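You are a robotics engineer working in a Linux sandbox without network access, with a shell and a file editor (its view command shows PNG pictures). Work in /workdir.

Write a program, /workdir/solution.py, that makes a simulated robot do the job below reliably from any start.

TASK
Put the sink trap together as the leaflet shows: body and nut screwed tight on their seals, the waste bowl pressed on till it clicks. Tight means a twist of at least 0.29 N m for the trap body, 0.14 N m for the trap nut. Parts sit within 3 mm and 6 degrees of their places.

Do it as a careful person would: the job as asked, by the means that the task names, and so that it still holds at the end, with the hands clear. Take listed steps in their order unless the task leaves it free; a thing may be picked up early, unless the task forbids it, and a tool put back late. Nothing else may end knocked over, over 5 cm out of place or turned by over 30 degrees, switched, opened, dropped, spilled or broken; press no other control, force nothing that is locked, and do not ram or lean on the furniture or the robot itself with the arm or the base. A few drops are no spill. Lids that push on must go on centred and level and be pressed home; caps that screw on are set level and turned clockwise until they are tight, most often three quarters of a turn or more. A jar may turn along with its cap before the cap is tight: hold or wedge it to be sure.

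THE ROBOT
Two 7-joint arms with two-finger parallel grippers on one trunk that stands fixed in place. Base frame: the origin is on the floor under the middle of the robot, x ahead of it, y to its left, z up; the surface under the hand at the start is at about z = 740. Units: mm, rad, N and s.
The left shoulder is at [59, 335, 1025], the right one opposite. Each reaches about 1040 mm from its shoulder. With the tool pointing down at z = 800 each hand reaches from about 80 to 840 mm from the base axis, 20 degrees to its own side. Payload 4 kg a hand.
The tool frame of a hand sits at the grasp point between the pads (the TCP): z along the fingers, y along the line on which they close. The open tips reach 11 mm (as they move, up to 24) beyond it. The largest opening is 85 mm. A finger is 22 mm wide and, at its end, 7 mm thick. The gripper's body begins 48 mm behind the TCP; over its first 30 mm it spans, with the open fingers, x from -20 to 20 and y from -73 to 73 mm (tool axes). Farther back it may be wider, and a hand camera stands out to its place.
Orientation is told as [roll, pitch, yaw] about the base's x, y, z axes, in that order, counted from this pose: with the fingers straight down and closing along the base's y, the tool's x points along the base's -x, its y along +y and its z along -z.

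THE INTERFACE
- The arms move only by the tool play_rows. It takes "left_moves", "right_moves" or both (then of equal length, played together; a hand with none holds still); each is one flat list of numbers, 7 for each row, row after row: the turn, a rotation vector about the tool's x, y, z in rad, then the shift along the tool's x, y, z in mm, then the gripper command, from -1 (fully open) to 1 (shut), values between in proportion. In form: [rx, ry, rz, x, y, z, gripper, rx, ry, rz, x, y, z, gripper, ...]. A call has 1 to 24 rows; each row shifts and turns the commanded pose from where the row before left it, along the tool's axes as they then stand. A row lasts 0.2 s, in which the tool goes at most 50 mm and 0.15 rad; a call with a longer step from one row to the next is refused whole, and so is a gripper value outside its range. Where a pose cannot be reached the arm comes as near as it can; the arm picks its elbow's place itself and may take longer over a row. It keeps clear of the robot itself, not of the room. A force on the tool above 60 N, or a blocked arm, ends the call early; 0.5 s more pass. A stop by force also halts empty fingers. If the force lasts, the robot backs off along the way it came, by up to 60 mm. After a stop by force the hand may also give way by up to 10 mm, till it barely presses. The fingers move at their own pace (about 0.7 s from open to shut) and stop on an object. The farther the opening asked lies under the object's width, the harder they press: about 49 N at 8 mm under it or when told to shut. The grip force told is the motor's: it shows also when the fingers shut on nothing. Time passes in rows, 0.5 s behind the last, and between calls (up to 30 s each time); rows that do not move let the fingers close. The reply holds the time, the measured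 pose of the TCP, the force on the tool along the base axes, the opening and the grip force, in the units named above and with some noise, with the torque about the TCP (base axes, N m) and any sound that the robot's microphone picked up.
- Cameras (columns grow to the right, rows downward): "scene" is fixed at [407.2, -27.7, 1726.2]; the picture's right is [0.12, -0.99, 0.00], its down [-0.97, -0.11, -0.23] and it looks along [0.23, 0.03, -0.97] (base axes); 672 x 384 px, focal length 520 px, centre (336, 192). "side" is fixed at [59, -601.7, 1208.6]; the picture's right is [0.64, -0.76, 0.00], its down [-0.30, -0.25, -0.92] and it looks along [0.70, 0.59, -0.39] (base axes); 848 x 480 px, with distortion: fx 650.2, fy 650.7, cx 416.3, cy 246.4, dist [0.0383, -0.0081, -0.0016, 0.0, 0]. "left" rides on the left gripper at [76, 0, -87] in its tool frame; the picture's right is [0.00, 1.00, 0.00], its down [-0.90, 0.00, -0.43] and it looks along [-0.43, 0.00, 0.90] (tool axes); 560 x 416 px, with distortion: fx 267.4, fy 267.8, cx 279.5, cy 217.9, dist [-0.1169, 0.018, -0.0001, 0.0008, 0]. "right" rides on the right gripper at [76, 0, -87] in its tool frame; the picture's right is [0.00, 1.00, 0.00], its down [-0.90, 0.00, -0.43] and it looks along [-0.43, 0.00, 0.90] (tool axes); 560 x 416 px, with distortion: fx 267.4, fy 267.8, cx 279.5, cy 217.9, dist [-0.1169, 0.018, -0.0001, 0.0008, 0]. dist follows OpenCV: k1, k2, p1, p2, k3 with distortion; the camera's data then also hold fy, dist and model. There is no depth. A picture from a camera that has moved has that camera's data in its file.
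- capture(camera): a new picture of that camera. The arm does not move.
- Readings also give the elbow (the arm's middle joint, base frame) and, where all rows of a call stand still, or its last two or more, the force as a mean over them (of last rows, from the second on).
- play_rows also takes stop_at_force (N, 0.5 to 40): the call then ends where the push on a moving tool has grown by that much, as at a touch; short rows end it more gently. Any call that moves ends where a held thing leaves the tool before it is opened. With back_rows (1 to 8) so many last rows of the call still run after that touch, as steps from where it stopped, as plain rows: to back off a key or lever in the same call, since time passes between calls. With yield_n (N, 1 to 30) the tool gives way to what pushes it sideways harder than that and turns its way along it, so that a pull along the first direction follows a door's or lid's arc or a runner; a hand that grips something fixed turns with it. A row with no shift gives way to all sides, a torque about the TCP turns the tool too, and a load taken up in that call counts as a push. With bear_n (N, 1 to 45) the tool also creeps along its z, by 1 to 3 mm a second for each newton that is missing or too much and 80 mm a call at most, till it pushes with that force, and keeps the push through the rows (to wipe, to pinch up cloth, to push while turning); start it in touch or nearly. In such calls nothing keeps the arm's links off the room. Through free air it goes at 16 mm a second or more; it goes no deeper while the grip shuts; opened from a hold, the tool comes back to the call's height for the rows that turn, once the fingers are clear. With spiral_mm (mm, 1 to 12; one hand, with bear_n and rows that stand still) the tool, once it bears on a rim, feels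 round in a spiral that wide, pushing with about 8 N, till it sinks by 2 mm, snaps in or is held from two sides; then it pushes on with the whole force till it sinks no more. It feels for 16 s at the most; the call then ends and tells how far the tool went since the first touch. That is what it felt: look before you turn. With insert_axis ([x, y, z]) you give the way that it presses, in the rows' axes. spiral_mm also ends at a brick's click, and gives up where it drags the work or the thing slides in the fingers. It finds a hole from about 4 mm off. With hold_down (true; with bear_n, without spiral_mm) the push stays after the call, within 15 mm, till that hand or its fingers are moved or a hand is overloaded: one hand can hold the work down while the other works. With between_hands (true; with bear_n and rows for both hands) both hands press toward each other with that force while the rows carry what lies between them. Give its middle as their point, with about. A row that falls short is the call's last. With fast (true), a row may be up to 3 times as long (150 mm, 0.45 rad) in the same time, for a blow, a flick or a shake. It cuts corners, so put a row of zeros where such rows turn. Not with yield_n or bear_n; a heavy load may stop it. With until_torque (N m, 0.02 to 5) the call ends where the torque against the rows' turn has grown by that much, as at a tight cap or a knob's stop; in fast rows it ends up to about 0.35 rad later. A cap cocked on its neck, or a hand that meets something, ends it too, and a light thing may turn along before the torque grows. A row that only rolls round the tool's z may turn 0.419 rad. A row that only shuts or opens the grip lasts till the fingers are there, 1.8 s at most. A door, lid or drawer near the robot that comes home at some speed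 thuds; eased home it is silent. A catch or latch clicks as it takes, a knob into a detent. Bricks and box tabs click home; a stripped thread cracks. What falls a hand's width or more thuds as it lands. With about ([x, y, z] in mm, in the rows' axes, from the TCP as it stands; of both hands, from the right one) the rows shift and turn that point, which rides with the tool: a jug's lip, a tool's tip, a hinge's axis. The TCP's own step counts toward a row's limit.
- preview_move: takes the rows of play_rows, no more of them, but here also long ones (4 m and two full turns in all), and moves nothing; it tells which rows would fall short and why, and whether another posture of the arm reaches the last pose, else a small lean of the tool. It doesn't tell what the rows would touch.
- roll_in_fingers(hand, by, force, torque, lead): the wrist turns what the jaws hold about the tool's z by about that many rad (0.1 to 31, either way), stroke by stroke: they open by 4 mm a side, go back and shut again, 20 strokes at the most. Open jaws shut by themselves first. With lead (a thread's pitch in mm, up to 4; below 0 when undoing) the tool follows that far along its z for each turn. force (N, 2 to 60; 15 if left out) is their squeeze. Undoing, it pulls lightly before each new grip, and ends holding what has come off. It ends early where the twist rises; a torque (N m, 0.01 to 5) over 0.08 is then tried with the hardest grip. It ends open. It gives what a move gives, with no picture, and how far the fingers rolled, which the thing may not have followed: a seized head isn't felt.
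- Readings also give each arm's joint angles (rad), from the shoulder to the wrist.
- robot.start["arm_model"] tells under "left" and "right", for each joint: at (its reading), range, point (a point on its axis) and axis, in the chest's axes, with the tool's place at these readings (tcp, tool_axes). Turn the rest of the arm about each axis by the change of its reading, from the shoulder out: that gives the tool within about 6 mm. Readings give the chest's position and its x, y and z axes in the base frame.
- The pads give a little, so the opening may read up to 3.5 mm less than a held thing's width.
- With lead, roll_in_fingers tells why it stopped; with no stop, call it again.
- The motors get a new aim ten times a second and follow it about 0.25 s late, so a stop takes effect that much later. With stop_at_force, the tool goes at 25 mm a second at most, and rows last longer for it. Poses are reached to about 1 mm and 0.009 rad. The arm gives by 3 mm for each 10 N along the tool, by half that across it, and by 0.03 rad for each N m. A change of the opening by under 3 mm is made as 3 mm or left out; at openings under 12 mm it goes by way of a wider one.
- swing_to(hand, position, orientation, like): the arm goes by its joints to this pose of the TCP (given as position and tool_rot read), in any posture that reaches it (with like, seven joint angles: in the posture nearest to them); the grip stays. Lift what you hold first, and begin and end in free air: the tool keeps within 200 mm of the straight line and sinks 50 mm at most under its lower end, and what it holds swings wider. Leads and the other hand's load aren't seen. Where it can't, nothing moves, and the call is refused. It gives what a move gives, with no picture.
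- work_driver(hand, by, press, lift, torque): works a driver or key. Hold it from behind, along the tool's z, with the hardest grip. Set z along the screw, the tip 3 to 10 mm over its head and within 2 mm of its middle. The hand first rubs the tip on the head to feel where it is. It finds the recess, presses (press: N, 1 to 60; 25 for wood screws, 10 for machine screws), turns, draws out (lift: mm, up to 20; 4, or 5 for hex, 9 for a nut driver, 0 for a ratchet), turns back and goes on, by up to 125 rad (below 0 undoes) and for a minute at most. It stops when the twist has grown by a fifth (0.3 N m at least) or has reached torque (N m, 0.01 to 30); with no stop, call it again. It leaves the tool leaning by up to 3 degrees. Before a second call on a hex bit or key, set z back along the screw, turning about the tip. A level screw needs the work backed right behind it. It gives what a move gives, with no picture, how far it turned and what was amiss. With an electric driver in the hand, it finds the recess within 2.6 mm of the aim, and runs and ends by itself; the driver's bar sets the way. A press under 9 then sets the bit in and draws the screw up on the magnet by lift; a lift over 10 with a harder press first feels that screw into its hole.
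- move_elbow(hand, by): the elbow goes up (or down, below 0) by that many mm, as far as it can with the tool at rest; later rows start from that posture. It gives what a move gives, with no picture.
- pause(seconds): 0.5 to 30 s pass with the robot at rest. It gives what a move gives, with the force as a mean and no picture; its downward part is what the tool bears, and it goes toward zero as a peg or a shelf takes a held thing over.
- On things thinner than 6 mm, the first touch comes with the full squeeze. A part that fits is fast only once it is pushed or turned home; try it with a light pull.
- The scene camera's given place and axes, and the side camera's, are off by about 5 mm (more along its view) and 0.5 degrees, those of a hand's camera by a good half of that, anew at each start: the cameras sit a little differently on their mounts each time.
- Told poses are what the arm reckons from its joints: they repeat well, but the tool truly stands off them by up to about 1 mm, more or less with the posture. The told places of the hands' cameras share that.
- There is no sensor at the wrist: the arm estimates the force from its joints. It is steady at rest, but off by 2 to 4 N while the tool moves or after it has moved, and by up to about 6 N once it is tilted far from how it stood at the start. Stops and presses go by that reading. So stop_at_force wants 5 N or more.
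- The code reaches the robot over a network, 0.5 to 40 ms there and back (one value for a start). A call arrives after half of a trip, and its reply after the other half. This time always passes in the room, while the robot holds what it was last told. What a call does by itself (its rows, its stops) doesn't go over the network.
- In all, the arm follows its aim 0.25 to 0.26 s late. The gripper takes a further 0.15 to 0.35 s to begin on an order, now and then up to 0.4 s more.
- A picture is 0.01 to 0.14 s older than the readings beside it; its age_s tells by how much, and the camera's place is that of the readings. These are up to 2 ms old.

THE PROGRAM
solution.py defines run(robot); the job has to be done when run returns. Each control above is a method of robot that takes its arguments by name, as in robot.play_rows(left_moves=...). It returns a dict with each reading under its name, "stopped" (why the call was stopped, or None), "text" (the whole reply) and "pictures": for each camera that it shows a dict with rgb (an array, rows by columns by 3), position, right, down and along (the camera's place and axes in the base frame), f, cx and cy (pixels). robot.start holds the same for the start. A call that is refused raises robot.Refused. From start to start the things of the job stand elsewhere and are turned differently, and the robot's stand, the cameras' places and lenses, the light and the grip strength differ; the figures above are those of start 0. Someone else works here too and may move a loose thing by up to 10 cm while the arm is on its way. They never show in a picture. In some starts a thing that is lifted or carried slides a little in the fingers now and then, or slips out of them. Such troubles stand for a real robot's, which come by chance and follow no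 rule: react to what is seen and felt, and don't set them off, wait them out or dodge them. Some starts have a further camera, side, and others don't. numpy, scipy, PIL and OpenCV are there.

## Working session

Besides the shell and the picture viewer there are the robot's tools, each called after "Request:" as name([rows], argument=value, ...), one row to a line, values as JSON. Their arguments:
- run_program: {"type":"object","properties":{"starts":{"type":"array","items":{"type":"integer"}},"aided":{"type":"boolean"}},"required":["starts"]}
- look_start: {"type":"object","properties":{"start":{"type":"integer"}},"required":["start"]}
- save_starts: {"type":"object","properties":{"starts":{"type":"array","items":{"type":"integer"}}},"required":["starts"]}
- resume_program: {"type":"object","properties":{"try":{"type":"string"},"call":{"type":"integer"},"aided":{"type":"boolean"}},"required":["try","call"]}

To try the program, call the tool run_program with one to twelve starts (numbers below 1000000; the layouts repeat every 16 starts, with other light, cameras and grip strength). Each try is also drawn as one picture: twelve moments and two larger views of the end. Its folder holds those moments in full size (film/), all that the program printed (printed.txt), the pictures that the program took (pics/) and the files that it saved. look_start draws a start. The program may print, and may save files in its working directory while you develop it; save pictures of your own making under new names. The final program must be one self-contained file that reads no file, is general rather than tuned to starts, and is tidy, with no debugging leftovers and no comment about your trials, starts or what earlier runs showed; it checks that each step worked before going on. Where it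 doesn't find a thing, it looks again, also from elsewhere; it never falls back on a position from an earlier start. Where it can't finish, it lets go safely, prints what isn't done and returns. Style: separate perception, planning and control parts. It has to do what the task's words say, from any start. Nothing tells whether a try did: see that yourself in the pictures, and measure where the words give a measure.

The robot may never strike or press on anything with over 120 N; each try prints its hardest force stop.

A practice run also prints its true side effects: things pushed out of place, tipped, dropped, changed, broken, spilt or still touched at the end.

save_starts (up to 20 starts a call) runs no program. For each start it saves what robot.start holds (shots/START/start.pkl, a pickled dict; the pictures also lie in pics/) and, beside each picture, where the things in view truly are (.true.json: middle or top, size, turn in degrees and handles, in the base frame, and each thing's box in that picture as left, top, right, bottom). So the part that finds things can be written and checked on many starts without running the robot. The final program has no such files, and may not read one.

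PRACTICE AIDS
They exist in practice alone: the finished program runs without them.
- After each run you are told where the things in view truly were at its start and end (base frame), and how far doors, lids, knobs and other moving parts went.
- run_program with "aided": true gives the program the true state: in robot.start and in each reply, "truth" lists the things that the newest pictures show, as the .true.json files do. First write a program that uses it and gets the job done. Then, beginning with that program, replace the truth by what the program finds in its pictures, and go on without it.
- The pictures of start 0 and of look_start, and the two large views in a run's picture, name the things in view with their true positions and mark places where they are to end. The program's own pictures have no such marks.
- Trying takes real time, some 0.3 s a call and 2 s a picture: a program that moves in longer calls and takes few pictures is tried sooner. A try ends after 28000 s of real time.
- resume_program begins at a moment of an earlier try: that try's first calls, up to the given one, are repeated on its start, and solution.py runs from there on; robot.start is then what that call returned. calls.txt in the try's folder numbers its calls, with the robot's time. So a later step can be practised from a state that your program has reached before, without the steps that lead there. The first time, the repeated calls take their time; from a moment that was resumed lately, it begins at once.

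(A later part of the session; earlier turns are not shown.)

```bash
cd /workdir; cat src/00_head* src/10_geo* src/20_mod* src/30_vis*
```

```text
"""Assemble the sink trap with two arms.

Sections: geometry, models of the parts and hands, perception, control, planning, skills, the job.
Units are mm, rad, N and N m; poses are in the robot's base frame unless named otherwise.
"""
import copy
import re
from collections import namedtuple
from functools import lru_cache

import cv2
import numpy as np
from scipy.spatial.transform import Rotation


# ======================================================================================
# Geometry
# ======================================================================================

UP = np.array([0.0, 0.0, 1.0])
FINGERS_DOWN = np.diag([-1.0, 1.0, -1.0])


def unit(v):
    v = np.asarray(v, float)
    return v / np.maximum(np.linalg.norm(v, axis=-1, keepdims=True), 1e-9)


def wrap(angle, period=2 * np.pi):
    """The angle's equivalent that is nearest to zero."""
    return (angle + period / 2) % period - period / 2


def level(heading):
    """The level unit vector with this heading."""
    return np.array([np.cos(heading), np.sin(heading), 0.0])


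def heading_of(v):
    return float(np.arctan2(v[1], v[0]))


def turn(rotvec):
    return cv2.Rodrigues(np.asarray(rotvec, float))[0]


def rotvec_of(R):
    return Rotation.from_matrix(R).as_rotvec()


def angle_between(R, S):
    return float(np.linalg.norm(rotvec_of(R.T @ S)))


def turn_between(a, b):
    """The smallest turn that takes direction a to direction b."""
    axis = np.cross(a, b)
    if np.linalg.norm(axis) < 1e-9:
        axis = 1e-9 * np.cross(a, [0.6, 0.8, 0.0])
    return turn(unit(axis * 1e9) * np.arctan2(np.linalg.norm(axis), np.dot(a, b)))


class Pose:
    """A place p and an orientation R, whose columns are the frame's axes."""

    def __init__(self, p=(0, 0, 0), R=None):
        self.p = np.array(p, float)
        self.R = np.eye(3) if R is None else np.array(R, float)

    def __matmul__(self, other):
        return Pose(self.p + self.R @ other.p, self.R @ other.R)

    def inverse(self):
        return Pose(-self.R.T @ self.p, self.R.T)

    def to_world(self, points):
        return np.asarray(points, float) @ self.R.T + self.p

    def to_local(self, points):
        return (np.asarray(points, float) - self.p) @ self.R

    def shifted(self, by):
        return Pose(self.p + by, self.R)

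    def raised(self, by):
        return self.shifted(by * UP)

    def at_height(self, z):
        return self.raised(z - self.p[2])

    def advanced(self, by):
        return self.shifted(by * self.axis)

    def turned(self, rotvec, about=None):
        """Turned by a rotation vector in the outer frame's axes, about a point."""
        about = self.p if about is None else about
        R = turn(rotvec)
        return Pose(about + R @ (self.p - about), R @ self.R)

    @property
    def axis(self):
        return self.R[:, 2]

    @property
    def tilt(self):
        return float(np.arccos(np.clip(self.R[2, 2], -1, 1)))


def upright(x, y, z, yaw=0.0):
    return Pose([x, y, z], turn(yaw * UP))


def pointing_down(p, yaw=0.0, pitch=0.0):
    """A tool pose with the fingers down; a positive pitch lifts the hand's camera."""
    return Pose(p, turn(yaw * UP) @ turn([0, pitch, 0]) @ FINGERS_DOWN)


def pointing_sideways(p, heading, dip):
    """A tool pose along a heading, dipped below level, with the hand's camera on top."""
    z = np.cos(dip) * level(heading) - np.sin(dip) * UP
    x = np.sin(dip) * level(heading) + np.cos(dip) * UP
    return Pose(p, np.column_stack([x, np.cross(z, x), z]))


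# ======================================================================================
# Models of the parts and the hands
# ======================================================================================

TABLE = 740.0
TRAY_FLOOR = TABLE + 4.0
TRAY_RAILS = TABLE + 12.0

Contour = namedtuple("Contour", "points tangents outward weights")


class Lathe:
    """A solid of revolution about z, given by its anticlockwise (radius, height) outline."""

    SPACING = 3.0
    CELL = 0.25

    def __init__(self, outline, bands=(), creases=True):
        self.outline = np.array(outline, float)
        self.radius, self.height = self.outline.max(axis=0)
        self.bands, self.creases = bands, creases
        sides = unit(np.roll(self.outline, -1, axis=0) - self.outline)
        self.normals = np.column_stack([sides[:, 1], -sides[:, 0]])
        size = np.ceil(self.outline.max(axis=0) / self.CELL).astype(int) + 3
        self.section = np.zeros(size[::-1], np.uint8)
        corners = np.round(self.outline / self.CELL + [0, 1]).astype(np.int32)
        cv2.fillPoly(self.section, [corners], 1)
        self.section = cv2.erode(self.section, np.ones((5, 5), np.uint8))

    def contains(self, points):
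        rows, cols = self.section.shape
        col = np.hypot(points[..., 0], points[..., 1]) / self.CELL + 0.5
        row = points[..., 2] / self.CELL + 1.5
        return self.section[np.clip(row, 0, rows - 1).astype(int), np.minimum(col, cols - 1).astype(int)] > 0

    def _circle(self, r, z):
        angles = np.linspace(0, 2 * np.pi, max(12, int(2 * np.pi * r / self.SPACING)), endpoint=False)
        radial = np.column_stack([np.cos(angles), np.sin(angles), 0 * angles])
        return r * radial + z * UP, radial

    def contour(self, eye):
        """Rims and wall outlines that face the eye, as a list of contours."""
        found = []
        for i, (r, z) in enumerate(self.outline):
            before, after = self.normals[i - 1], self.normals[i]
            bend = before[0] * after[1] - before[1] * after[0]
            if r > 0 and bend > 0.05:
                points, radial = self._circle(r, z)
                fronts = sum(np.sum((n[0] * radial + n[1] * UP) * (eye - points), axis=1) > 0
                             for n in (before, after))
                weights = np.choose(fronts, [0.0, 1.0, 0.4 * (self.creases and bend > 0.8)])
                corner = before + after
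                found.append(Contour(points, np.cross(UP, radial), corner[0] * radial + corner[1] * UP, weights))
            found += self._wall(i, eye)
        for r, z in self.bands:
            points, radial = self._circle(r, z)
            facing = np.sum(radial * unit(eye - points), axis=1) > 0.1
            found.append(Contour(points, np.cross(UP, radial), radial, 0.7 * facing))
        return found

    def _wall(self, i, eye):
        """The two lines along which the eye grazes side i of the outline."""
        a, b, n = self.outline[i], self.outline[(i + 1) % len(self.outline)], self.normals[i]
        if n[0] < 0.3 or a[0] == 0:
            return []
        cosine = (n[0] * a[0] + n[1] * (a[1] - eye[2])) / (n[0] * max(np.hypot(*eye[:2]), 1e-6))
        count = int(np.linalg.norm(b - a) / self.SPACING)
        if abs(cosine) > 0.95 or count == 0:
            return []
        rz = a + np.outer((np.arange(count) + 0.5) / count, b - a)
        lines = []
        for side in (-1, 1):
            radial = level(heading_of(eye) + side * np.arccos(cosine))
            along = unit((b - a)[0] * radial + (b - a)[1] * UP)
            lines.append(Contour(np.outer(rz[:, 0], radial) + np.outer(rz[:, 1], UP), np.tile(along, (count, 1)),
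                                 np.tile(n[0] * radial + n[1] * UP, (count, 1)), np.ones(count)))
        return lines

    def skin(self, spacing):
        """Points spread over the surface."""
        points = []
        for a, b in zip(self.outline, np.roll(self.outline, -1, axis=0)):
            count = max(1, int(np.linalg.norm(b - a) / spacing))
            for share in (np.arange(count) + 0.5) / count:
                r, z = a + share * (b - a)
                if r > 0:
                    points.append(self._circle(r, z)[0][::int(spacing / self.SPACING)])
        return np.concatenate(points)


class Part:
    """A part of the trap. Its frame has the origin in the middle of its foot and z up its axis."""

    def __init__(self, name, tone, main, extras=()):
        self.name, self.tone = name, tone
        self.pieces = [(main, Pose()), *extras]
        self.has_spout = any(pose.tilt > 1 for _, pose in self.pieces)
        self.radius = main.radius
        self.height = max(pose.p[2] + lathe.height for lathe, pose in self.pieces if pose.tilt < 1)
        self.skin = np.concatenate([pose.to_world(lathe.skin(6.0)) for lathe, pose in self.pieces])
        self.middle = self.height / 2 * UP
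        self.reach = np.linalg.norm(self.skin - self.middle, axis=1).max() + 3

    def contains(self, points):
        return np.any([lathe.contains(pose.to_local(points)) for lathe, pose in self.pieces], axis=0)

    def contour(self, eye):
        """The edges that face an eye, both in the part's frame."""
        found = [Contour(pose.to_world(c.points), c.tangents @ pose.R.T, c.outward @ pose.R.T, c.weights)
                 for lathe, pose in self.pieces for c in lathe.contour(pose.to_local(eye))]
        whole = Contour(*map(np.concatenate, zip(*found)))
        return select(whole, whole.weights > 0)


def select(record, keep):
    return type(record)(*(field[keep] for field in record))


CUP = Part("trap cup", "white", Lathe(
    [(0, 0), (28.6, 0), (29.4, 3), (29.4, 31), (28.9, 36.2), (24.4, 36.2), (24.1, 53.7), (20.8, 54), (20.8, 3),
     (0, 3)]))
CUP_SEAL = Part("cup seal", "red", Lathe([(25.3, 0.4), (28.9, 0.3), (29, 4.7), (25.1, 4.4)], creases=False))
BODY = Part("trap body", "white", Lathe(
    [(25, 0), (29.1, 0), (29.3, 15), (26, 15), (26.2, 56.2), (20, 56.2), (19.6, 73.6), (16.6, 73.5), (16.5, 15),
     (25, 15)]),
    extras=[(Lathe([(13, 0), (16, 0), (16, 34), (13, 34)]), Pose([22, 0, 38], turn([0, np.pi / 2, 0])))])
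PIPE = Part("dip pipe", "grey", Lathe([(13, 0), (16, 0), (16, 99.6), (12.9, 99.8)], bands=[(16, 85), (16, 91)]))
PIPE_SEAL = Part("pipe seal", "blue", Lathe([(16.4, 0.5), (19.7, 0.3), (19.8, 5.6), (16.3, 5.4)], creases=False))
NUT = Part("trap nut", "white", Lathe([(21, 0), (25.1, 0), (25.1, 21.1), (16.4, 21.8), (16.6, 19.1), (21, 19.1)]))
BOWL = Part("waste bowl", "black", Lathe(
    [(16.4, 0), (19.4, 0), (19.5, 20), (26, 24.7), (26, 37.2), (28.7, 37.2), (28.8, 41.8), (23, 41.5), (23, 26),
     (13, 19), (13, 16), (16.4, 16)]))
STRAINER = Part("waste strainer", "steel", Lathe(
    [(0, 0), (21, 0), (22, 14.8), (29.4, 14.8), (29.4, 16.3), (21.2, 17), (20, 3), (0, 3)]))
STOPPER = Part("waste stopper", "steel", Lathe(
    [(0, 0), (18.8, 0), (18.4, 9.8), (6.5, 12), (6.8, 29.8), (5.3, 31.8), (0, 31.8)]))
PARTS = [CUP, CUP_SEAL, BODY, PIPE, PIPE_SEAL, NUT, BOWL, STRAINER, STOPPER]
SEALS = (CUP_SEAL, PIPE_SEAL)

# Height of each part's foot above the table in the finished trap.
SEAT = {CUP: 0.0, CUP_SEAL: 36.2, BODY: 41.0, PIPE: 71.0, PIPE_SEAL: 115.0, NUT: 103.2, BOWL: 155.0,
        STRAINER: 183.0, STOPPER: 186.0}
# The tilt at which a part lies on its side, and the tilt from which it safely rights itself.
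SIDE_TILT = {CUP: 1.57, CUP_SEAL: 1.57, BODY: 1.64, PIPE: 1.57, PIPE_SEAL: 1.57, NUT: 1.57, BOWL: 1.33,
             STRAINER: 1.3, STOPPER: 2.11}
STEADY_TILT = {CUP: 0.4, CUP_SEAL: 1.2, BODY: 0.3, PIPE: 0.1, PIPE_SEAL: 1.2, NUT: 0.6, BOWL: 0.4,
               STRAINER: 0.7, STOPPER: 0.6}


@lru_cache(maxsize=None)
def assembly(parts):
    """The first parts of the trap, put together, as one part."""
    pieces = [(lathe, pose.raised(SEAT[part])) for part in parts for lathe, pose in part.pieces]
    return Part("trap", "any", pieces[0][0], pieces[1:])


class Placed(namedtuple("Placed", "part pose")):
    """A part at a pose."""

    @property
    def middle(self):
        return self.pose.to_world(self.part.middle)

    @property
    def skin(self):
        return self.pose.to_world(self.part.skin)

    @property
    def bottom(self):
        """The height of the part's lowest point."""
        frames = [(lathe, self.pose @ pose) for lathe, pose in self.part.pieces]
        return min(frame.p[2] + np.min(lathe.outline @ [-np.sin(frame.tilt), np.cos(frame.tilt)])
                   for lathe, frame in frames)

    @property
    def top(self):
        return self.skin[:, 2].max()

    def shifted(self, by):
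        return Placed(self.part, self.pose.shifted(by))

    def turned(self, rotvec):
        """Turned about its middle."""
        return Placed(self.part, self.pose.turned(rotvec, self.middle))

    def resting_on(self, point):
        """Shifted so that its middle is over a point, and its lowest point at that height."""
        return self.shifted(point - np.array([*self.middle[:2], self.bottom]))

    def hides(self, points, eye):
        """Which of the points the part hides from the eye."""
        points, eye = self.pose.to_local(points), self.pose.to_local(eye)
        rays = unit(eye - points)
        nearest = np.sum((self.part.middle - points) * rays, axis=1)
        miss = np.linalg.norm(points + nearest[:, None] * rays - self.part.middle, axis=1)
        near = (miss < self.part.reach) & (nearest > -self.part.reach)
        steps = np.maximum(nearest[near, None] + np.arange(-self.part.reach, self.part.reach, 1.5), 0.0)
        hidden = np.zeros(len(points), bool)
        hidden[near] = self.part.contains(points[near, None] + steps[..., None] * rays[near, None]).any(axis=1)
        return hidden

    def clearance(self, points):
        """The distance from the cylinders round the part's pieces to the nearest of the points."""
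        nearest = 1e9
        for lathe, pose in self.part.pieces:
            local = (self.pose @ pose).to_local(points)
            across = np.maximum(np.hypot(local[:, 0], local[:, 1]) - lathe.radius, 0)
            along = np.maximum(np.abs(local[:, 2] - lathe.height / 2) - lathe.height / 2, 0)
            nearest = np.hypot(across, along).min(initial=nearest)
        return float(nearest)

    def seen_from(self, frame):
        return Placed(self.part, frame.inverse() @ self.pose)

    def carried_by(self, frame):
        return Placed(self.part, frame @ self.pose)


def rest_poses(part, floor, tumbled=False):
    """A part over the origin: standing on a floor, and if tumbled also lying or leaning every way."""
    turns = [np.eye(3)]
    if tumbled and part in SEALS:
        turns += [turn(tilt * level(k * np.pi / 8)) for tilt in (0.65, 1.0, 1.3, 1.56) for k in range(16)]
    elif tumbled:
        turns += [turn([0, np.pi, 0])]
        turns += [turn(k * np.pi / 12 * UP) @ turn([0, SIDE_TILT[part], 0]) @ turn(np.pi / 2 * UP) for k in range(24)]
    return [Placed(part, Pose(R=R)).resting_on(floor * UP) for R in turns]


def fingertip_reach(gap):
    """How far the fingertips stand beyond the grasp point at this opening."""
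    return np.sqrt(57.5 ** 2 - (37 - (85 - gap) / 2) ** 2) - 33.0


class Gripper(namedtuple("Gripper", "pose gap")):
    """A hand at a pose, as boxes in its tool frame."""

    def boxes(self, with_camera=True):
        inner, tip = self.gap / 2, fingertip_reach(self.gap)
        finger = [((-11, inner, tip - 38), (11, inner + 7.5, tip)),
                  ((-14, inner, tip - 62), (14, inner + 16, tip - 22)),
                  ((-18, inner, tip - 66), (18, inner + 32, tip - 38)),
                  ((-18, min(inner, 22) - 8, -92), (18, 75, min(tip - 52, -38)))]
        boxes = finger + [((x0, -y1, z0), (x1, -y0, z1)) for (x0, y0, z0), (x1, y1, z1) in finger]
        boxes += [((-22, -40, -105), (22, 40, -52)), ((-58, -40, -330), (40, 40, -82))]
        if with_camera:
            boxes += [((35, -20, -125), (100, 20, -75))]
        return np.array(boxes, float)

    @property
    def skin(self):
        shares = np.array(np.meshgrid(*[np.linspace(0, 1, 4)] * 3)).reshape(3, -1).T
        return self.pose.to_world(np.concatenate([low + shares * (high - low) for low, high in self.boxes()]))

    def hides(self, points, eye, margin=1.0):
        points, eye = self.pose.to_local(points), self.pose.to_local(eye)
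        boxes = self.boxes(with_camera=np.linalg.norm(eye - [76, 0, -87]) > 20)
        rays = (eye - points)[:, None] + 1e-9
        a = (boxes[:, 0] - margin - points[:, None]) / rays
        b = (boxes[:, 1] + margin - points[:, None]) / rays
        enter, leave = np.minimum(a, b).max(axis=2), np.maximum(a, b).min(axis=2)
        return ((enter < leave) & (leave > 0) & (enter < 1)).any(axis=1)

    def clearance(self, points):
        """The distance from the hand to the nearest of the points."""
        points, boxes = self.pose.to_local(points)[:, None], self.boxes()
        outside = np.maximum(np.maximum(boxes[:, 0] - points, points - boxes[:, 1]), 0)
        return float(np.sqrt(np.sum(outside ** 2, axis=2).min(initial=1e9)))


# ======================================================================================
# Perception: fitting the models to pictures
# ======================================================================================

WOOD = np.array([0.66, 0.52, 0.355])

Edges = namedtuple("Edges", "local normals weights")


def ramp(value, zero, one):
    return np.clip((value - zero) / (one - zero), 0, 1)


class View:
    """A picture, its camera (whose place may be off by about slack), and the hands in it."""

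    def __init__(self, picture, hands=(), slack=2.0):
        self.camera = Pose(picture["position"], np.column_stack([picture[k] for k in ("right", "down", "along")]))
        self.focal = np.array([picture["f"], picture.get("fy", picture["f"])], float)
        self.centre = np.array([picture["cx"], picture["cy"]], float)
        self.distortion = picture.get("dist", [0.0] * 5)
        self.hands, self.slack = list(hands), slack
        self.rgb = cv2.GaussianBlur(np.asarray(picture["rgb"], np.float32), (0, 0), 0.7)
        self.fields = {}

    def remounted(self, error):
        """The same view with the camera shifted and turned in its own axes."""
        view = copy.copy(self)
        view.camera = self.camera @ Pose(error[:3], turn(error[3:]))
        return view

    def project(self, points):
        local = self.camera.to_local(points)
        depth = np.maximum(local[..., 2], 1e-3)
        x, y = np.clip(local[..., 0] / depth, -2, 2), np.clip(local[..., 1] / depth, -2, 2)
        k1, k2, p1, p2, k3 = self.distortion
        r2 = x * x + y * y
        radial = 1 + r2 * (k1 + r2 * (k2 + r2 * k3))
        bent = np.stack([x * radial + 2 * p1 * x * y + p2 * (r2 + 2 * x * x),
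                         y * radial + p1 * (r2 + 2 * y * y) + 2 * p2 * x * y], axis=-1)
        return self.centre + self.focal * bent

    def shows(self, points, others=()):
        """Which points lie in the picture and are hidden by neither a hand nor the other things."""
        uv = self.project(points)
        seen = np.all((uv > 4) & (uv < np.array(self.rgb.shape[1::-1]) - 5), axis=1)
        for thing in [*self.hands, *others]:
            if seen.any():
                seen[seen] = ~thing.hides(points[seen], self.camera.p)
        return seen

    def edges(self, placed, others=()):
        """The visible edge points of a placed part, with their outward normals in the picture."""
        contour = placed.part.contour(placed.pose.to_local(self.camera.p))
        contour = select(contour, self.shows(placed.pose.to_world(contour.points), [placed, *others]))
        uv, along, out = (self.project(placed.pose.to_world(contour.points + step))
                          for step in (0, contour.tangents, contour.outward))
        along, out = along - uv, out - uv
        normals = unit(along[:, ::-1] * [1, -1])
        normals *= np.where(np.sum(normals * out, axis=1) < 0, -1, 1)[:, None]
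        lengths = np.linalg.norm(along, axis=1)
        return Edges(contour.points, normals, contour.weights * lengths / lengths.max(initial=1e-9))

    def channels(self, tone):
        """The picture in which parts of this tone have their clearest edges."""
        if tone not in ("red", "blue"):
            return self.rgb
        if tone not in self.fields:
            r, g, b = cv2.split(self.rgb)
            excess = r - 2 * g + b if tone == "red" else b - r
            self.fields[tone] = np.maximum(excess, 0)[..., None]
        return self.fields[tone]

    def likeness(self, tone):
        """How well each pixel matches a tone, with the table's wood as the reference for the light."""
        if "balanced" not in self.fields:
            pixels = self.rgb[::4, ::4].reshape(-1, 3)
            r, g, b = pixels.T
            wood = (r > 1.08 * g) & (r < 1.8 * g) & (g > 1.12 * b)
            light = np.median(pixels[wood], axis=0) / WOOD if wood.mean() > 0.05 else 2 * pixels.mean(axis=0)
            self.fields["balanced"] = self.rgb / light.astype(np.float32)
        if ("likeness", tone) not in self.fields:
            r, g, b = cv2.split(self.fields["balanced"] + 0.02)
            red, blue, bright = np.log(r / g), np.log(b / g), (r + g + b) / 3
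            neutral = ramp(blue - red, -0.5, -0.35) * ramp(blue - red, 0.6, 0.4)
            self.fields["likeness", tone] = {
                "red": ramp(red + 0.5 * blue, 0.25, 0.5),
                "blue": ramp(blue - red, 0.3, 0.6),
                "black": ramp(bright, 0.3, 0.2),
                "white": neutral * ramp(bright, 0.33, 0.55),
                "grey": neutral * ramp(bright, 0.12, 0.25) * ramp(bright, 1.0, 0.7),
                "steel": neutral * ramp(bright, 0.12, 0.25),
                "any": ramp(blue - red, -0.55, -0.4)}[tone].astype(np.float32)
        return self.fields["likeness", tone]

    def contrast_floor(self):
        """The slope per pixel that counts as a half-certain edge, by the local brightness."""
        if "floor" not in self.fields:
            self.fields["floor"] = 1.5 + 0.03 * cv2.blur(self.rgb.mean(axis=2), (5, 5))
        return self.fields["floor"]

    def orientation_field(self, tone, blur):
        """Edge certainty times the doubled edge direction, smoothed by this many pixels."""
        key = (tone if tone in ("red", "blue") else None, blur)
        if key not in self.fields:
            image = self.channels(tone)
            gx, gy = (cv2.Sobel(image, cv2.CV_32F, *d, scale=0.125).reshape(image.shape) for d in ((1, 0), (0, 1)))
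            field = np.dstack([np.mean(gx * gx - gy * gy, axis=2), np.mean(2 * gx * gy, axis=2)])
            power = np.linalg.norm(field, axis=2) + (1.5 * self.contrast_floor()) ** 2
            self.fields[key] = cv2.GaussianBlur(field / power[..., None], (0, 0), blur)
        return self.fields[key]

    def find_edges(self, tone, uv, normals, reach):
        """For each point, the offset along its normal to the best edge, and that edge's certainty."""
        steps = np.arange(-reach - 1.0, reach + 1.01, 0.5)
        tangents = normals[:, ::-1] * [1, -1]
        line = uv[:, None] + steps[:, None] * normals[:, None]
        profile = sum(sample(self.channels(tone), line + side * tangents[:, None]) for side in (-1, 0, 1)) / 3
        slope = profile[:, :-2] - profile[:, 2:]
        if tone in ("red", "blue"):
            slope = np.maximum(slope, 0)
        strength = np.sqrt(np.mean(slope ** 2, axis=2))
        left, mid, right = strength[:, :-2], strength[:, 1:-1], strength[:, 2:]
        offsets = steps[2:-2] + 0.25 * np.clip((right - left) / np.maximum(2 * mid - left - right, 1e-6), -1, 1)
        certainty = mid ** 2 / (mid ** 2 + sample(self.contrast_floor(), uv[:, None])[..., 0] ** 2)
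        certainty *= (mid >= left) & (mid > right)
        best = np.argmax(certainty * mid ** 0.3 * np.exp(-0.5 * (offsets / reach) ** 2), axis=1)
        rows = np.arange(len(uv))
        return offsets[rows, best], certainty[rows, best]


def sample(image, uv):
    """Bilinear samples of an image at a two-dimensional array of pixel places."""
    values = cv2.remap(image, np.ascontiguousarray(uv, np.float32), None, cv2.INTER_LINEAR)
    return values.reshape(*uv.shape[:2], -1)


def refine(scene, sigma, reaches):
    """Adjust parameters until the models' edges lie on the pictures' edges.

    scene(x) lists (view, placed part, other things) for the parameters x, which are held to zero
    with the spreads in sigma. Each round looks for edges within the next of the reaches, in pixels.
    """
    sigma = np.array(sigma, float)
    x = np.zeros(len(sigma))
    for reach in reaches:
        items = scene(x)
        edges = [view.edges(placed, others) for view, placed, others in items]

        def across(items):
            return np.concatenate([np.sum(view.project(placed.pose.to_world(e.local)) * e.normals, axis=1)
                                   for (view, placed, _), e in zip(items, edges)])

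        hits = [view.find_edges(placed.part.tone, view.project(placed.pose.to_world(e.local)), e.normals, reach)
                for (view, placed, _), e in zip(items, edges) if len(e.local)]
        if not hits:
            break
        offsets, certainty = map(np.concatenate, zip(*hits))
        trust = certainty * np.concatenate([e.weights for e in edges])
        here = across(items)
        jacobian = np.column_stack([(across(scene(x + step)) - here) / step.sum() for step in np.diag(sigma * 1e-3)])
        step = np.zeros(len(x))
        for _ in range(6):
            weights = trust / (1 + ((offsets - jacobian @ step) / (0.3 * reach)) ** 2) ** 2
            information = jacobian.T @ (weights[:, None] * jacobian) + np.diag(sigma ** -2.0)
            step = np.linalg.solve(information, jacobian.T @ (weights * offsets) - x / sigma ** 2)
        x += step
    return x


def support(views, placed, others=(), behind=None):
    """The share of a part's visible edges that the pictures confirm, or of those behind another thing."""
    confirmed = total = 0.0
    for view in views:
        edges = view.edges(placed, others)
        if behind is not None:
            edges = select(edges, behind.hides(placed.pose.to_world(edges.local), view.camera.p))
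        if len(edges.local):
            uv = view.project(placed.pose.to_world(edges.local))
            offsets, certainty = view.find_edges(placed.part.tone, uv, edges.normals, 2)
            confirmed += np.sum(edges.weights * certainty * np.exp(-(offsets / 1.2) ** 2))
            total += np.sum(edges.weights)
    return confirmed / (total + 6.0)


def tone_match(views, placed, others=()):
    """How well the visible surface of a placed part matches the part's tone."""
    skin, values = placed.skin, [0.0]
    for view in views:
        points = skin[view.shows(skin, [placed, *others])]
        if len(points):
            values.extend(sample(view.likeness(placed.part.tone), view.project(points)[None]).ravel())
    return float(np.mean(values))


def scan(views, placed, shifts, others=(), blur=1.2, stride=1):
    """How well the pictures' edges run along the part's, for each of many shifts of the part."""
    score, total = np.zeros(len(shifts)), 10.0 / stride
    for view in views:
        edges = select(view.edges(placed, others), slice(None, None, stride))
        if len(edges.local):
            uv = view.project(placed.pose.to_world(edges.local) + shifts[:, None])
            nx, ny = edges.normals.T
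            wanted = np.column_stack([nx * nx - ny * ny, 2 * nx * ny]) * edges.weights[:, None]
            score += np.einsum("spk,pk->s", sample(view.orientation_field(placed.part.tone, blur), uv), wanted)
            total += edges.weights.sum()
    return score / total


def grid(*spans, step):
    """Shifts on a grid, each span being a vector that reaches from the middle to one end."""
    shifts = np.zeros((1, 3))
    for span in np.array(spans, float):
        count = int(round(np.linalg.norm(span) / step))
        line = np.outer(np.arange(-count, count + 1) / max(count, 1), span)
        shifts = (shifts[:, None] + line).reshape(-1, 3)
    return shifts
```

```bash
cd /workdir; cat src/35_find* src/38_b*
```

```text
# ======================================================================================
# Perception: finding and measuring parts
# ======================================================================================

Sighting = namedtuple("Sighting", "placed score")
NO_SHIFT = np.zeros((1, 3))


def spun(placed, angle):
    return Placed(placed.part, placed.pose.turned(angle * placed.pose.axis))


def nudged(placed, x, frame):
    """The part shifted by x[:3] and tipped by x[3:5] in a frame, and spun by x[5] about its axis."""
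    pose = spun(placed, x[5]).pose.turned(frame.R @ [x[3], x[4], 0.0], frame.p)
    return Placed(placed.part, pose.shifted(frame.R @ x[:3]))


def spin_freedom(part):
    return 0.2 if part.has_spout else 1e-4


def rate(views, placed, others):
    """A sighting of a placed part, scored by its edges and its tone."""
    edges = support(views, placed, others)
    return Sighting(placed, edges * ramp(tone_match(views, placed, others), 0.15, 0.55))


def fit(views, things, sigma, others=(), reaches=(4, 3, 2, 2)):
    """Sightings of the parts that things(x) places, with x and the cameras' places fitted."""
    count = len(sigma)

    def cameras(x):
        return [view.remounted([*shift, 0, 0, 0]) for view, shift in zip(views, x[count:].reshape(-1, 3))]

    def with_others(x):
        placed = things(x[:count])
        return [(one, [*others, *(rest for rest in placed if rest is not one)]) for one in placed]

    sigma = [*sigma, *np.repeat([view.slack for view in views], 3)]
    x = refine(lambda x: [(view, *thing) for view in cameras(x) for thing in with_others(x)], sigma, reaches)
    return [rate(cameras(x), *thing) for thing in with_others(x)]


def best_of(views, guesses, shifts, others=(), penalty=0.0):
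    """The best fitting of several guesses at each of many shifts; later guesses pay a penalty each."""
    best, best_score = None, -np.inf
    for rank, guess in enumerate(guesses):
        scores = scan(views, guess, shifts, others) - penalty * rank
        if scores.max() > best_score:
            best, best_score = guess.shifted(shifts[np.argmax(scores)]), scores.max()
    return best


def with_spout_found(views, placed, others=()):
    if not placed.part.has_spout:
        return placed
    spout = Placed(Part("spout", "any", *spout_pieces(placed.part)), placed.pose)
    angles = np.linspace(-np.pi, np.pi, 60, endpoint=False)
    scores = [scan(views, spun(spout, angle), NO_SHIFT, others)[0] for angle in angles]
    return spun(placed, angles[np.argmax(scores)])


def spout_pieces(part):
    """The piece that carries the spout and the spout, which is all that shows how the part is turned."""
    index = next(i for i, (_, pose) in enumerate(part.pieces) if pose.tilt > 1)
    return part.pieces[0][0], part.pieces[max(index - 1, 1):index + 1]


def measure(views, guess, others=(), lift=3.0):
    """Fit a resting part: free on its support and within about lift of its height."""
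    frame = Pose(guess.pose.p)
    sigma = [4, 4, lift, 1e-4, 1e-4, spin_freedom(guess.part)]
    return fit(views, lambda x: [nudged(guess, x, frame)], sigma, others)[0]


def find_near(views, guess, others=(), reach=15.0, lift=3.0, turned=True):
    """A sighting of a resting part within reach of a guess; unless turned, it points about as guessed."""
    rough = best_of(views, [guess], grid([reach, 0, 0], [0, reach, 0], step=1.5), others)
    return measure(views, with_spout_found(views, rough, others) if turned else rough, others, lift)


def find_leaning(views, guess, others=()):
    """A sighting of a part near a guess that may be off in its tilt, or be end for end."""
    shifts = grid([6, 0, 0], [0, 6, 0], [0, 0, 6], step=2.0) + 2 * UP
    starts = [guess] if guess.part in SEALS else [guess, guess.turned(np.pi * guess.pose.R[:, 0])]
    sightings = []
    for start in starts:
        tipped = [start.turned(start.pose.R @ level(k * np.pi / 4) * tilt) for tilt in (0.12, 0.3) for k in range(8)]
        rough = with_spout_found(views, best_of(views, [start, *tipped], shifts, others, penalty=0.001), others)
        frame, sigma = Pose(rough.middle, rough.pose.R), [3, 3, 3, 0.08, 0.08, spin_freedom(guess.part)]
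        sightings += fit(views, lambda x: [nudged(rough, x, frame)], sigma, others)
    return max(sightings, key=lambda sighting: sighting.score)


def overlaps(part, middles, others):
    """Which of these middles would put the part inside one of the others; a seal may lie anywhere."""
    inside = np.zeros(len(middles), bool)
    for other in () if part in SEALS else others:
        inside |= np.linalg.norm((middles - other.middle)[:, :2], axis=1) < 0.8 * other.part.radius + 0.5 * part.radius
    return inside


def peaks_in_cell(views, models, shifts, others):
    """For each placed model, its best score over the shifts and the model so shifted."""
    part, peaks = models[0].part, []
    shifts = shifts[~overlaps(part, models[0].middle + shifts, others)]
    for model in models if len(shifts) else ():
        probes = model.skin[::max(1, len(part.skin) // 30)] + shifts[:, None]
        tones = np.mean([sample(view.likeness(part.tone), view.project(probes)).mean(axis=(1, 2)) for view in views], 0)
        likely = tones > 0.3
        if likely.any():
            blur = 1.5 if len(models) < 3 else 2.2
            scores = scan(views, model, shifts[likely], blur=blur, stride=2) * ramp(tones[likely], 0.1, 0.6)
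            peaks.append((scores.max(), model.shifted(shifts[likely][np.argmax(scores)]), views))
    return peaks


def search(views, models, bounds, others=(), keep=6, cell=20.0):
    """Sightings, best first, of a part that rests like one of the models within bounds (x0, x1, y0, y1)."""
    shifts, peaks = grid([cell, 0, 0], [0, cell, 0], step=2.0), []
    for x in np.arange(bounds[0] + cell, bounds[1] + cell, 2 * cell):
        for y in np.arange(bounds[2] + cell, bounds[3] + cell, 2 * cell):
            here = [model.shifted([x, y, 0]) for model in models]
            probes = here[0].skin[::max(1, len(here[0].part.skin) // 30)]
            seeing = [view for view in views if view.shows(probes, others).mean() > 0.6]
            seeing = sorted(seeing, key=lambda view: np.linalg.norm(view.camera.p - here[0].middle))[:2]
            peaks += peaks_in_cell(seeing, here, shifts, others) if seeing else []
    chosen, sightings = [], []
    for _, placed, seeing in sorted(peaks, key=lambda peak: -peak[0]):
        if len(chosen) < keep and not any(alike(placed, earlier) for earlier in chosen):
            chosen.append(placed)
            sightings.append(sharpen(seeing, placed, others))
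    return sorted(sightings, key=lambda sighting: -sighting.score)


def alike(a, b):
    return np.linalg.norm(a.middle - b.middle) < 14 and abs(a.pose.axis @ b.pose.axis) > 0.85


def sharpen(views, rough, others):
    """A sighting from a rough find; it counts for less the more of it other things hide."""
    if rough.pose.tilt < 0.1:
        sighting = measure(views, with_spout_found(views, rough, others), others)
    else:
        sighting = find_leaning(views, rough, others)
    free = np.mean([view.shows(sighting.placed.skin, others).mean() for view in views])
    return Sighting(sighting.placed, sighting.score * ramp(free, 0.1, 0.7))


def rough_in_hand(views, held, tool, others=()):
    """Where a held part roughly is, given that it may have slid or swung between the pads."""
    pads = tool.advanced(10.0)
    guesses = [nudged(held, [0, 0, 0, 0, swing, 0], pads) for swing in (0, 0.08, -0.08, 0.18, -0.18, 0.3, -0.3)]
    shifts = grid(6 * tool.R[:, 0], 8 * tool.axis, step=1.0) + 5 * tool.axis
    return best_of(views, guesses, shifts, others, penalty=0.008)


def in_hand_freedom(part):
    """How far a part may be off in the tool's axes; the pads keep only tall walls from rolling."""
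    return [2.0, 0.6, 2.0, 0.04 if part in (*SEALS, STRAINER) else 0.008, 0.04, spin_freedom(part)]


def find_trap_and_load(views, trap, held, tool):
    """Sightings of the trap and of the part held over it, from one fit so that they agree."""
    trap, pads = best_of(views, [trap], grid([8, 0, 0], [0, 8, 0], step=1.0), [held]), tool.advanced(10.0)
    sigma = [3, 3, 0.4, 1e-4, 1e-4, spin_freedom(trap.part)] + in_hand_freedom(held.part)

    def fitted_from(start):
        return fit(views, lambda x: [nudged(trap, x[:6], Pose(trap.pose.p)), nudged(start, x[6:], pads)], sigma)

    stayed, slid = fitted_from(held), fitted_from(rough_in_hand(views, held, tool, [trap]))
    return slid if slid[1].score > stayed[1].score + 0.03 else stayed


def find_trap_and_rider(views, trap, part, askew=False):
    """Sightings of the trap and of a part that sits on it: on its axis, or else askew.

    The part counts as absent if the trap's edges that it ought to hide show better than its own.
    """
    trap = best_of(views, [trap], grid([8, 0, 0], [0, 8, 0], step=1.0))
    seated = Placed(part, trap.pose.raised(SEAT[part]))
    guesses, shifts = [seated], np.outer(np.arange(-1.0, trap.part.height - SEAT[part] + 6), UP)
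    if askew or part in SEALS:
        tilts = (0.1, 0.2, 0.34, 0.5, 0.68) if part in SEALS else (0.1, 0.2, 0.34)
        guesses += [seated.turned(tilt * level(k * np.pi / 4)) for tilt in tilts for k in range(8)]
    if askew:
        shifts = (shifts[::2, None] + grid([8, 0, 0], [0, 8, 0], step=2.0)).reshape(-1, 3)
    rider = best_of(views, guesses, shifts, [trap], penalty=0.001)
    rider = with_spout_found(views, rider, [trap])
    play, lean = (1.5, 0.08) if askew or part in SEALS else (0.5, 0.02)
    sigma = [3, 3, 0.4, 1e-4, 1e-4, spin_freedom(trap.part), play, play, 3, lean, lean, spin_freedom(part)]

    def things(x):
        return [nudged(trap, x[:6], Pose(trap.pose.p)), nudged(rider, x[6:] + [*x[:3], 0, 0, 0], Pose(rider.middle))]

    trap_seen, rider_seen = fit(views, things, sigma)
    absent = support(views, trap_seen.placed, behind=rider_seen.placed) > rider_seen.score
    return trap_seen, Sighting(rider_seen.placed, 0.0) if absent else rider_seen


def calibrate(views, cup):
    """How a hand's camera sits on its mount, from its views of the standing cup from several sides.

    The shift is first solved from where each view alone puts the cup, then all is fitted together.
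    """
    shifts = grid([14, 0, 0], [0, 14, 0], [0, 0, 12], step=1.2)
    apparent = np.ravel([measure([view], best_of([view], [cup], shifts)).placed.pose.p - cup.pose.p for view in views])
    effects = np.vstack([np.hstack([-view.camera.R, np.eye(3)[:, :2]]) for view in views])
    rough = np.linalg.lstsq(effects, apparent, rcond=None)[0]
    start = np.concatenate([rough[:3], np.zeros(3), rough[3:], apparent - effects @ rough])

    def scene(change):
        x = start + change
        return [(view.remounted(x[:6]), cup.shifted([x[6], x[7], 0] + shift), ())
                for view, shift in zip(views, x[8:].reshape(-1, 3))]

    change = refine(scene, [2.5] * 3 + [0.005] * 3 + [3.0] * 2 + [0.3] * 3 * len(views), (5, 4, 3, 2, 2))
    return (start + change)[:6], min(support([view], placed) for view, placed, _ in scene(change))


# ======================================================================================
# Perception: what is known about the bench
# ======================================================================================

WORK_SPOT = np.array([420.0, 0.0, TABLE])
SEARCH_ORDER = (CUP_SEAL, PIPE_SEAL, NUT, BODY, CUP, BOWL, PIPE, STRAINER, STOPPER)
TRAYS_BOUNDS = (340.0, 860.0, -520.0, 520.0)
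TABLE_BOUNDS = (200.0, 920.0, -620.0, 620.0)
FOUND = 0.45
FOLLOWED = 0.35


def ways_to_rest(part, tumbled=False):
    low = (TABLE + TRAY_FLOOR) / 2
    return rest_poses(part, low, tumbled) + (rest_poses(part, TRAY_RAILS) if part in SEALS else [])


def bounds_round(place, reach):
    return place[0] - reach, place[0] + reach, place[1] - reach, place[1] + reach


def stood_up(placed):
    return Placed(placed.part, upright(*placed.pose.p, heading_of(placed.pose.R[:, 0])))


class Bench:
    """The trap as far as it stands, the loose parts' poses, and where mislaid parts were last."""

    def __init__(self):
        self.base, self.fitted = Pose(WORK_SPOT), ()
        self.loose, self.mislaid = {}, {}

    @property
    def trap(self):
        return Placed(assembly(self.fitted), self.base)

    @property
    def top(self):
        """The height of the trap's top."""
        return TABLE + self.trap.part.height

    @property
    def trap_astray(self):
        return np.linalg.norm(self.base.p - WORK_SPOT) > 30

    def things(self, without=None):
        loose = [placed for part, placed in self.loose.items() if part is not without]
        return loose + ([self.trap] if self.fitted else [])

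    def seat_of(self, part, above=0.0):
        return Placed(part, self.base.raised(SEAT[part] + above))

    def off_axis(self, placed):
        return np.linalg.norm((placed.middle - self.base.p)[:2])

    def over_trap(self, placed):
        return bool(self.fitted) and self.off_axis(placed) < 25

    def on_trap(self, part):
        """Whether a part that is not yet fitted was last known to be on the trap."""
        return part in self.loose and self.over_trap(self.loose[part])

    def note(self, placed):
        self.loose[placed.part] = placed
        self.mislaid.pop(placed.part, None)

    def note_trap(self, pose):
        base = upright(*pose.p[:2], TABLE, heading_of(pose.R[:, 0]))
        for part in list(filter(self.on_trap, self.loose)):
            self.loose[part] = self.loose[part].shifted(base.p - self.base.p)
        self.base = base

    def mislay(self, part):
        """Forget how a part lies and keep only its place."""
        if part in self.loose:
            self.mislaid[part] = self.loose.pop(part).middle

    def add(self, part):
        self.loose.pop(part, None)
        if part not in self.fitted:
            self.fitted += (part,)

    def take_stock(self, views):
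        """Note the standing parts that the pictures show and that are not yet known."""
        for part in (part for part in SEARCH_ORDER if part not in self.loose):
            sightings = search(views, ways_to_rest(part), TRAYS_BOUNDS, self.things())
            if sightings and sightings[0].score > FOUND:
                self.note(sightings[0].placed)

    def candidates(self, views, part, bounds):
        """Sightings, best first, of a part that may lie any way."""
        return search(views, ways_to_rest(part, tumbled=True), bounds, self.things(part))

    def identify(self, views, part, place):
        """Find how a part lies from several close pictures round a place. Returns whether it is there."""
        others = self.things(part)
        sightings = [find_leaning(views, rough.placed, others)
                     for rough in self.candidates(views, part, bounds_round(place, 120))[:2]]
        if not sightings or max(sighting.score for sighting in sightings) < FOUND:
            return False
        placed = max(sightings, key=lambda sighting: sighting.score).placed
        if placed.pose.tilt < 0.08:
            placed = measure(views, stood_up(placed), others).placed
        self.note(placed if self.fitted else placed.resting_on(Pose(placed.middle).at_height(TABLE).p))
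        return True

    def locate(self, view, part, reach):
        """Measure a loose part that rests as it did, near its last place. Returns whether it is there."""
        others, known = self.things(part), self.loose[part]
        standing = known.pose.tilt < 0.02
        placed, score = find_near([view], known, others, reach, lift=3.0 if standing else 0.3, turned=standing)
        if score < FOUND:
            return False
        if standing and view.slack > 1:
            placed = Placed(part, placed.pose.at_height(TABLE))
        elif standing:
            on_rails = part in SEALS or known.bottom > TRAY_RAILS - 2
            floors = (TABLE, TRAY_FLOOR, TRAY_RAILS) if on_rails else (TABLE, TRAY_FLOOR)
            drop, ray = min((z - placed.pose.p[2] for z in floors), key=abs), placed.middle - view.camera.p
            placed = measure([view], placed.shifted(ray * drop / ray[2]), others, lift=0.3).placed
        self.note(placed)
        return True

    def locate_trap(self, views):
        """Look for the trap well round its last place. Returns whether it was found."""
        model = Placed(self.trap.part, Pose(TABLE * UP, self.base.R))
        others = [placed for part, placed in self.loose.items() if not self.on_trap(part)]
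        sightings = search(views, [model], bounds_round(self.base.p, 120), others)
        if not sightings or sightings[0].score < FOUND:
            return False
        self.note_trap(sightings[0].placed.pose)
        return True
```

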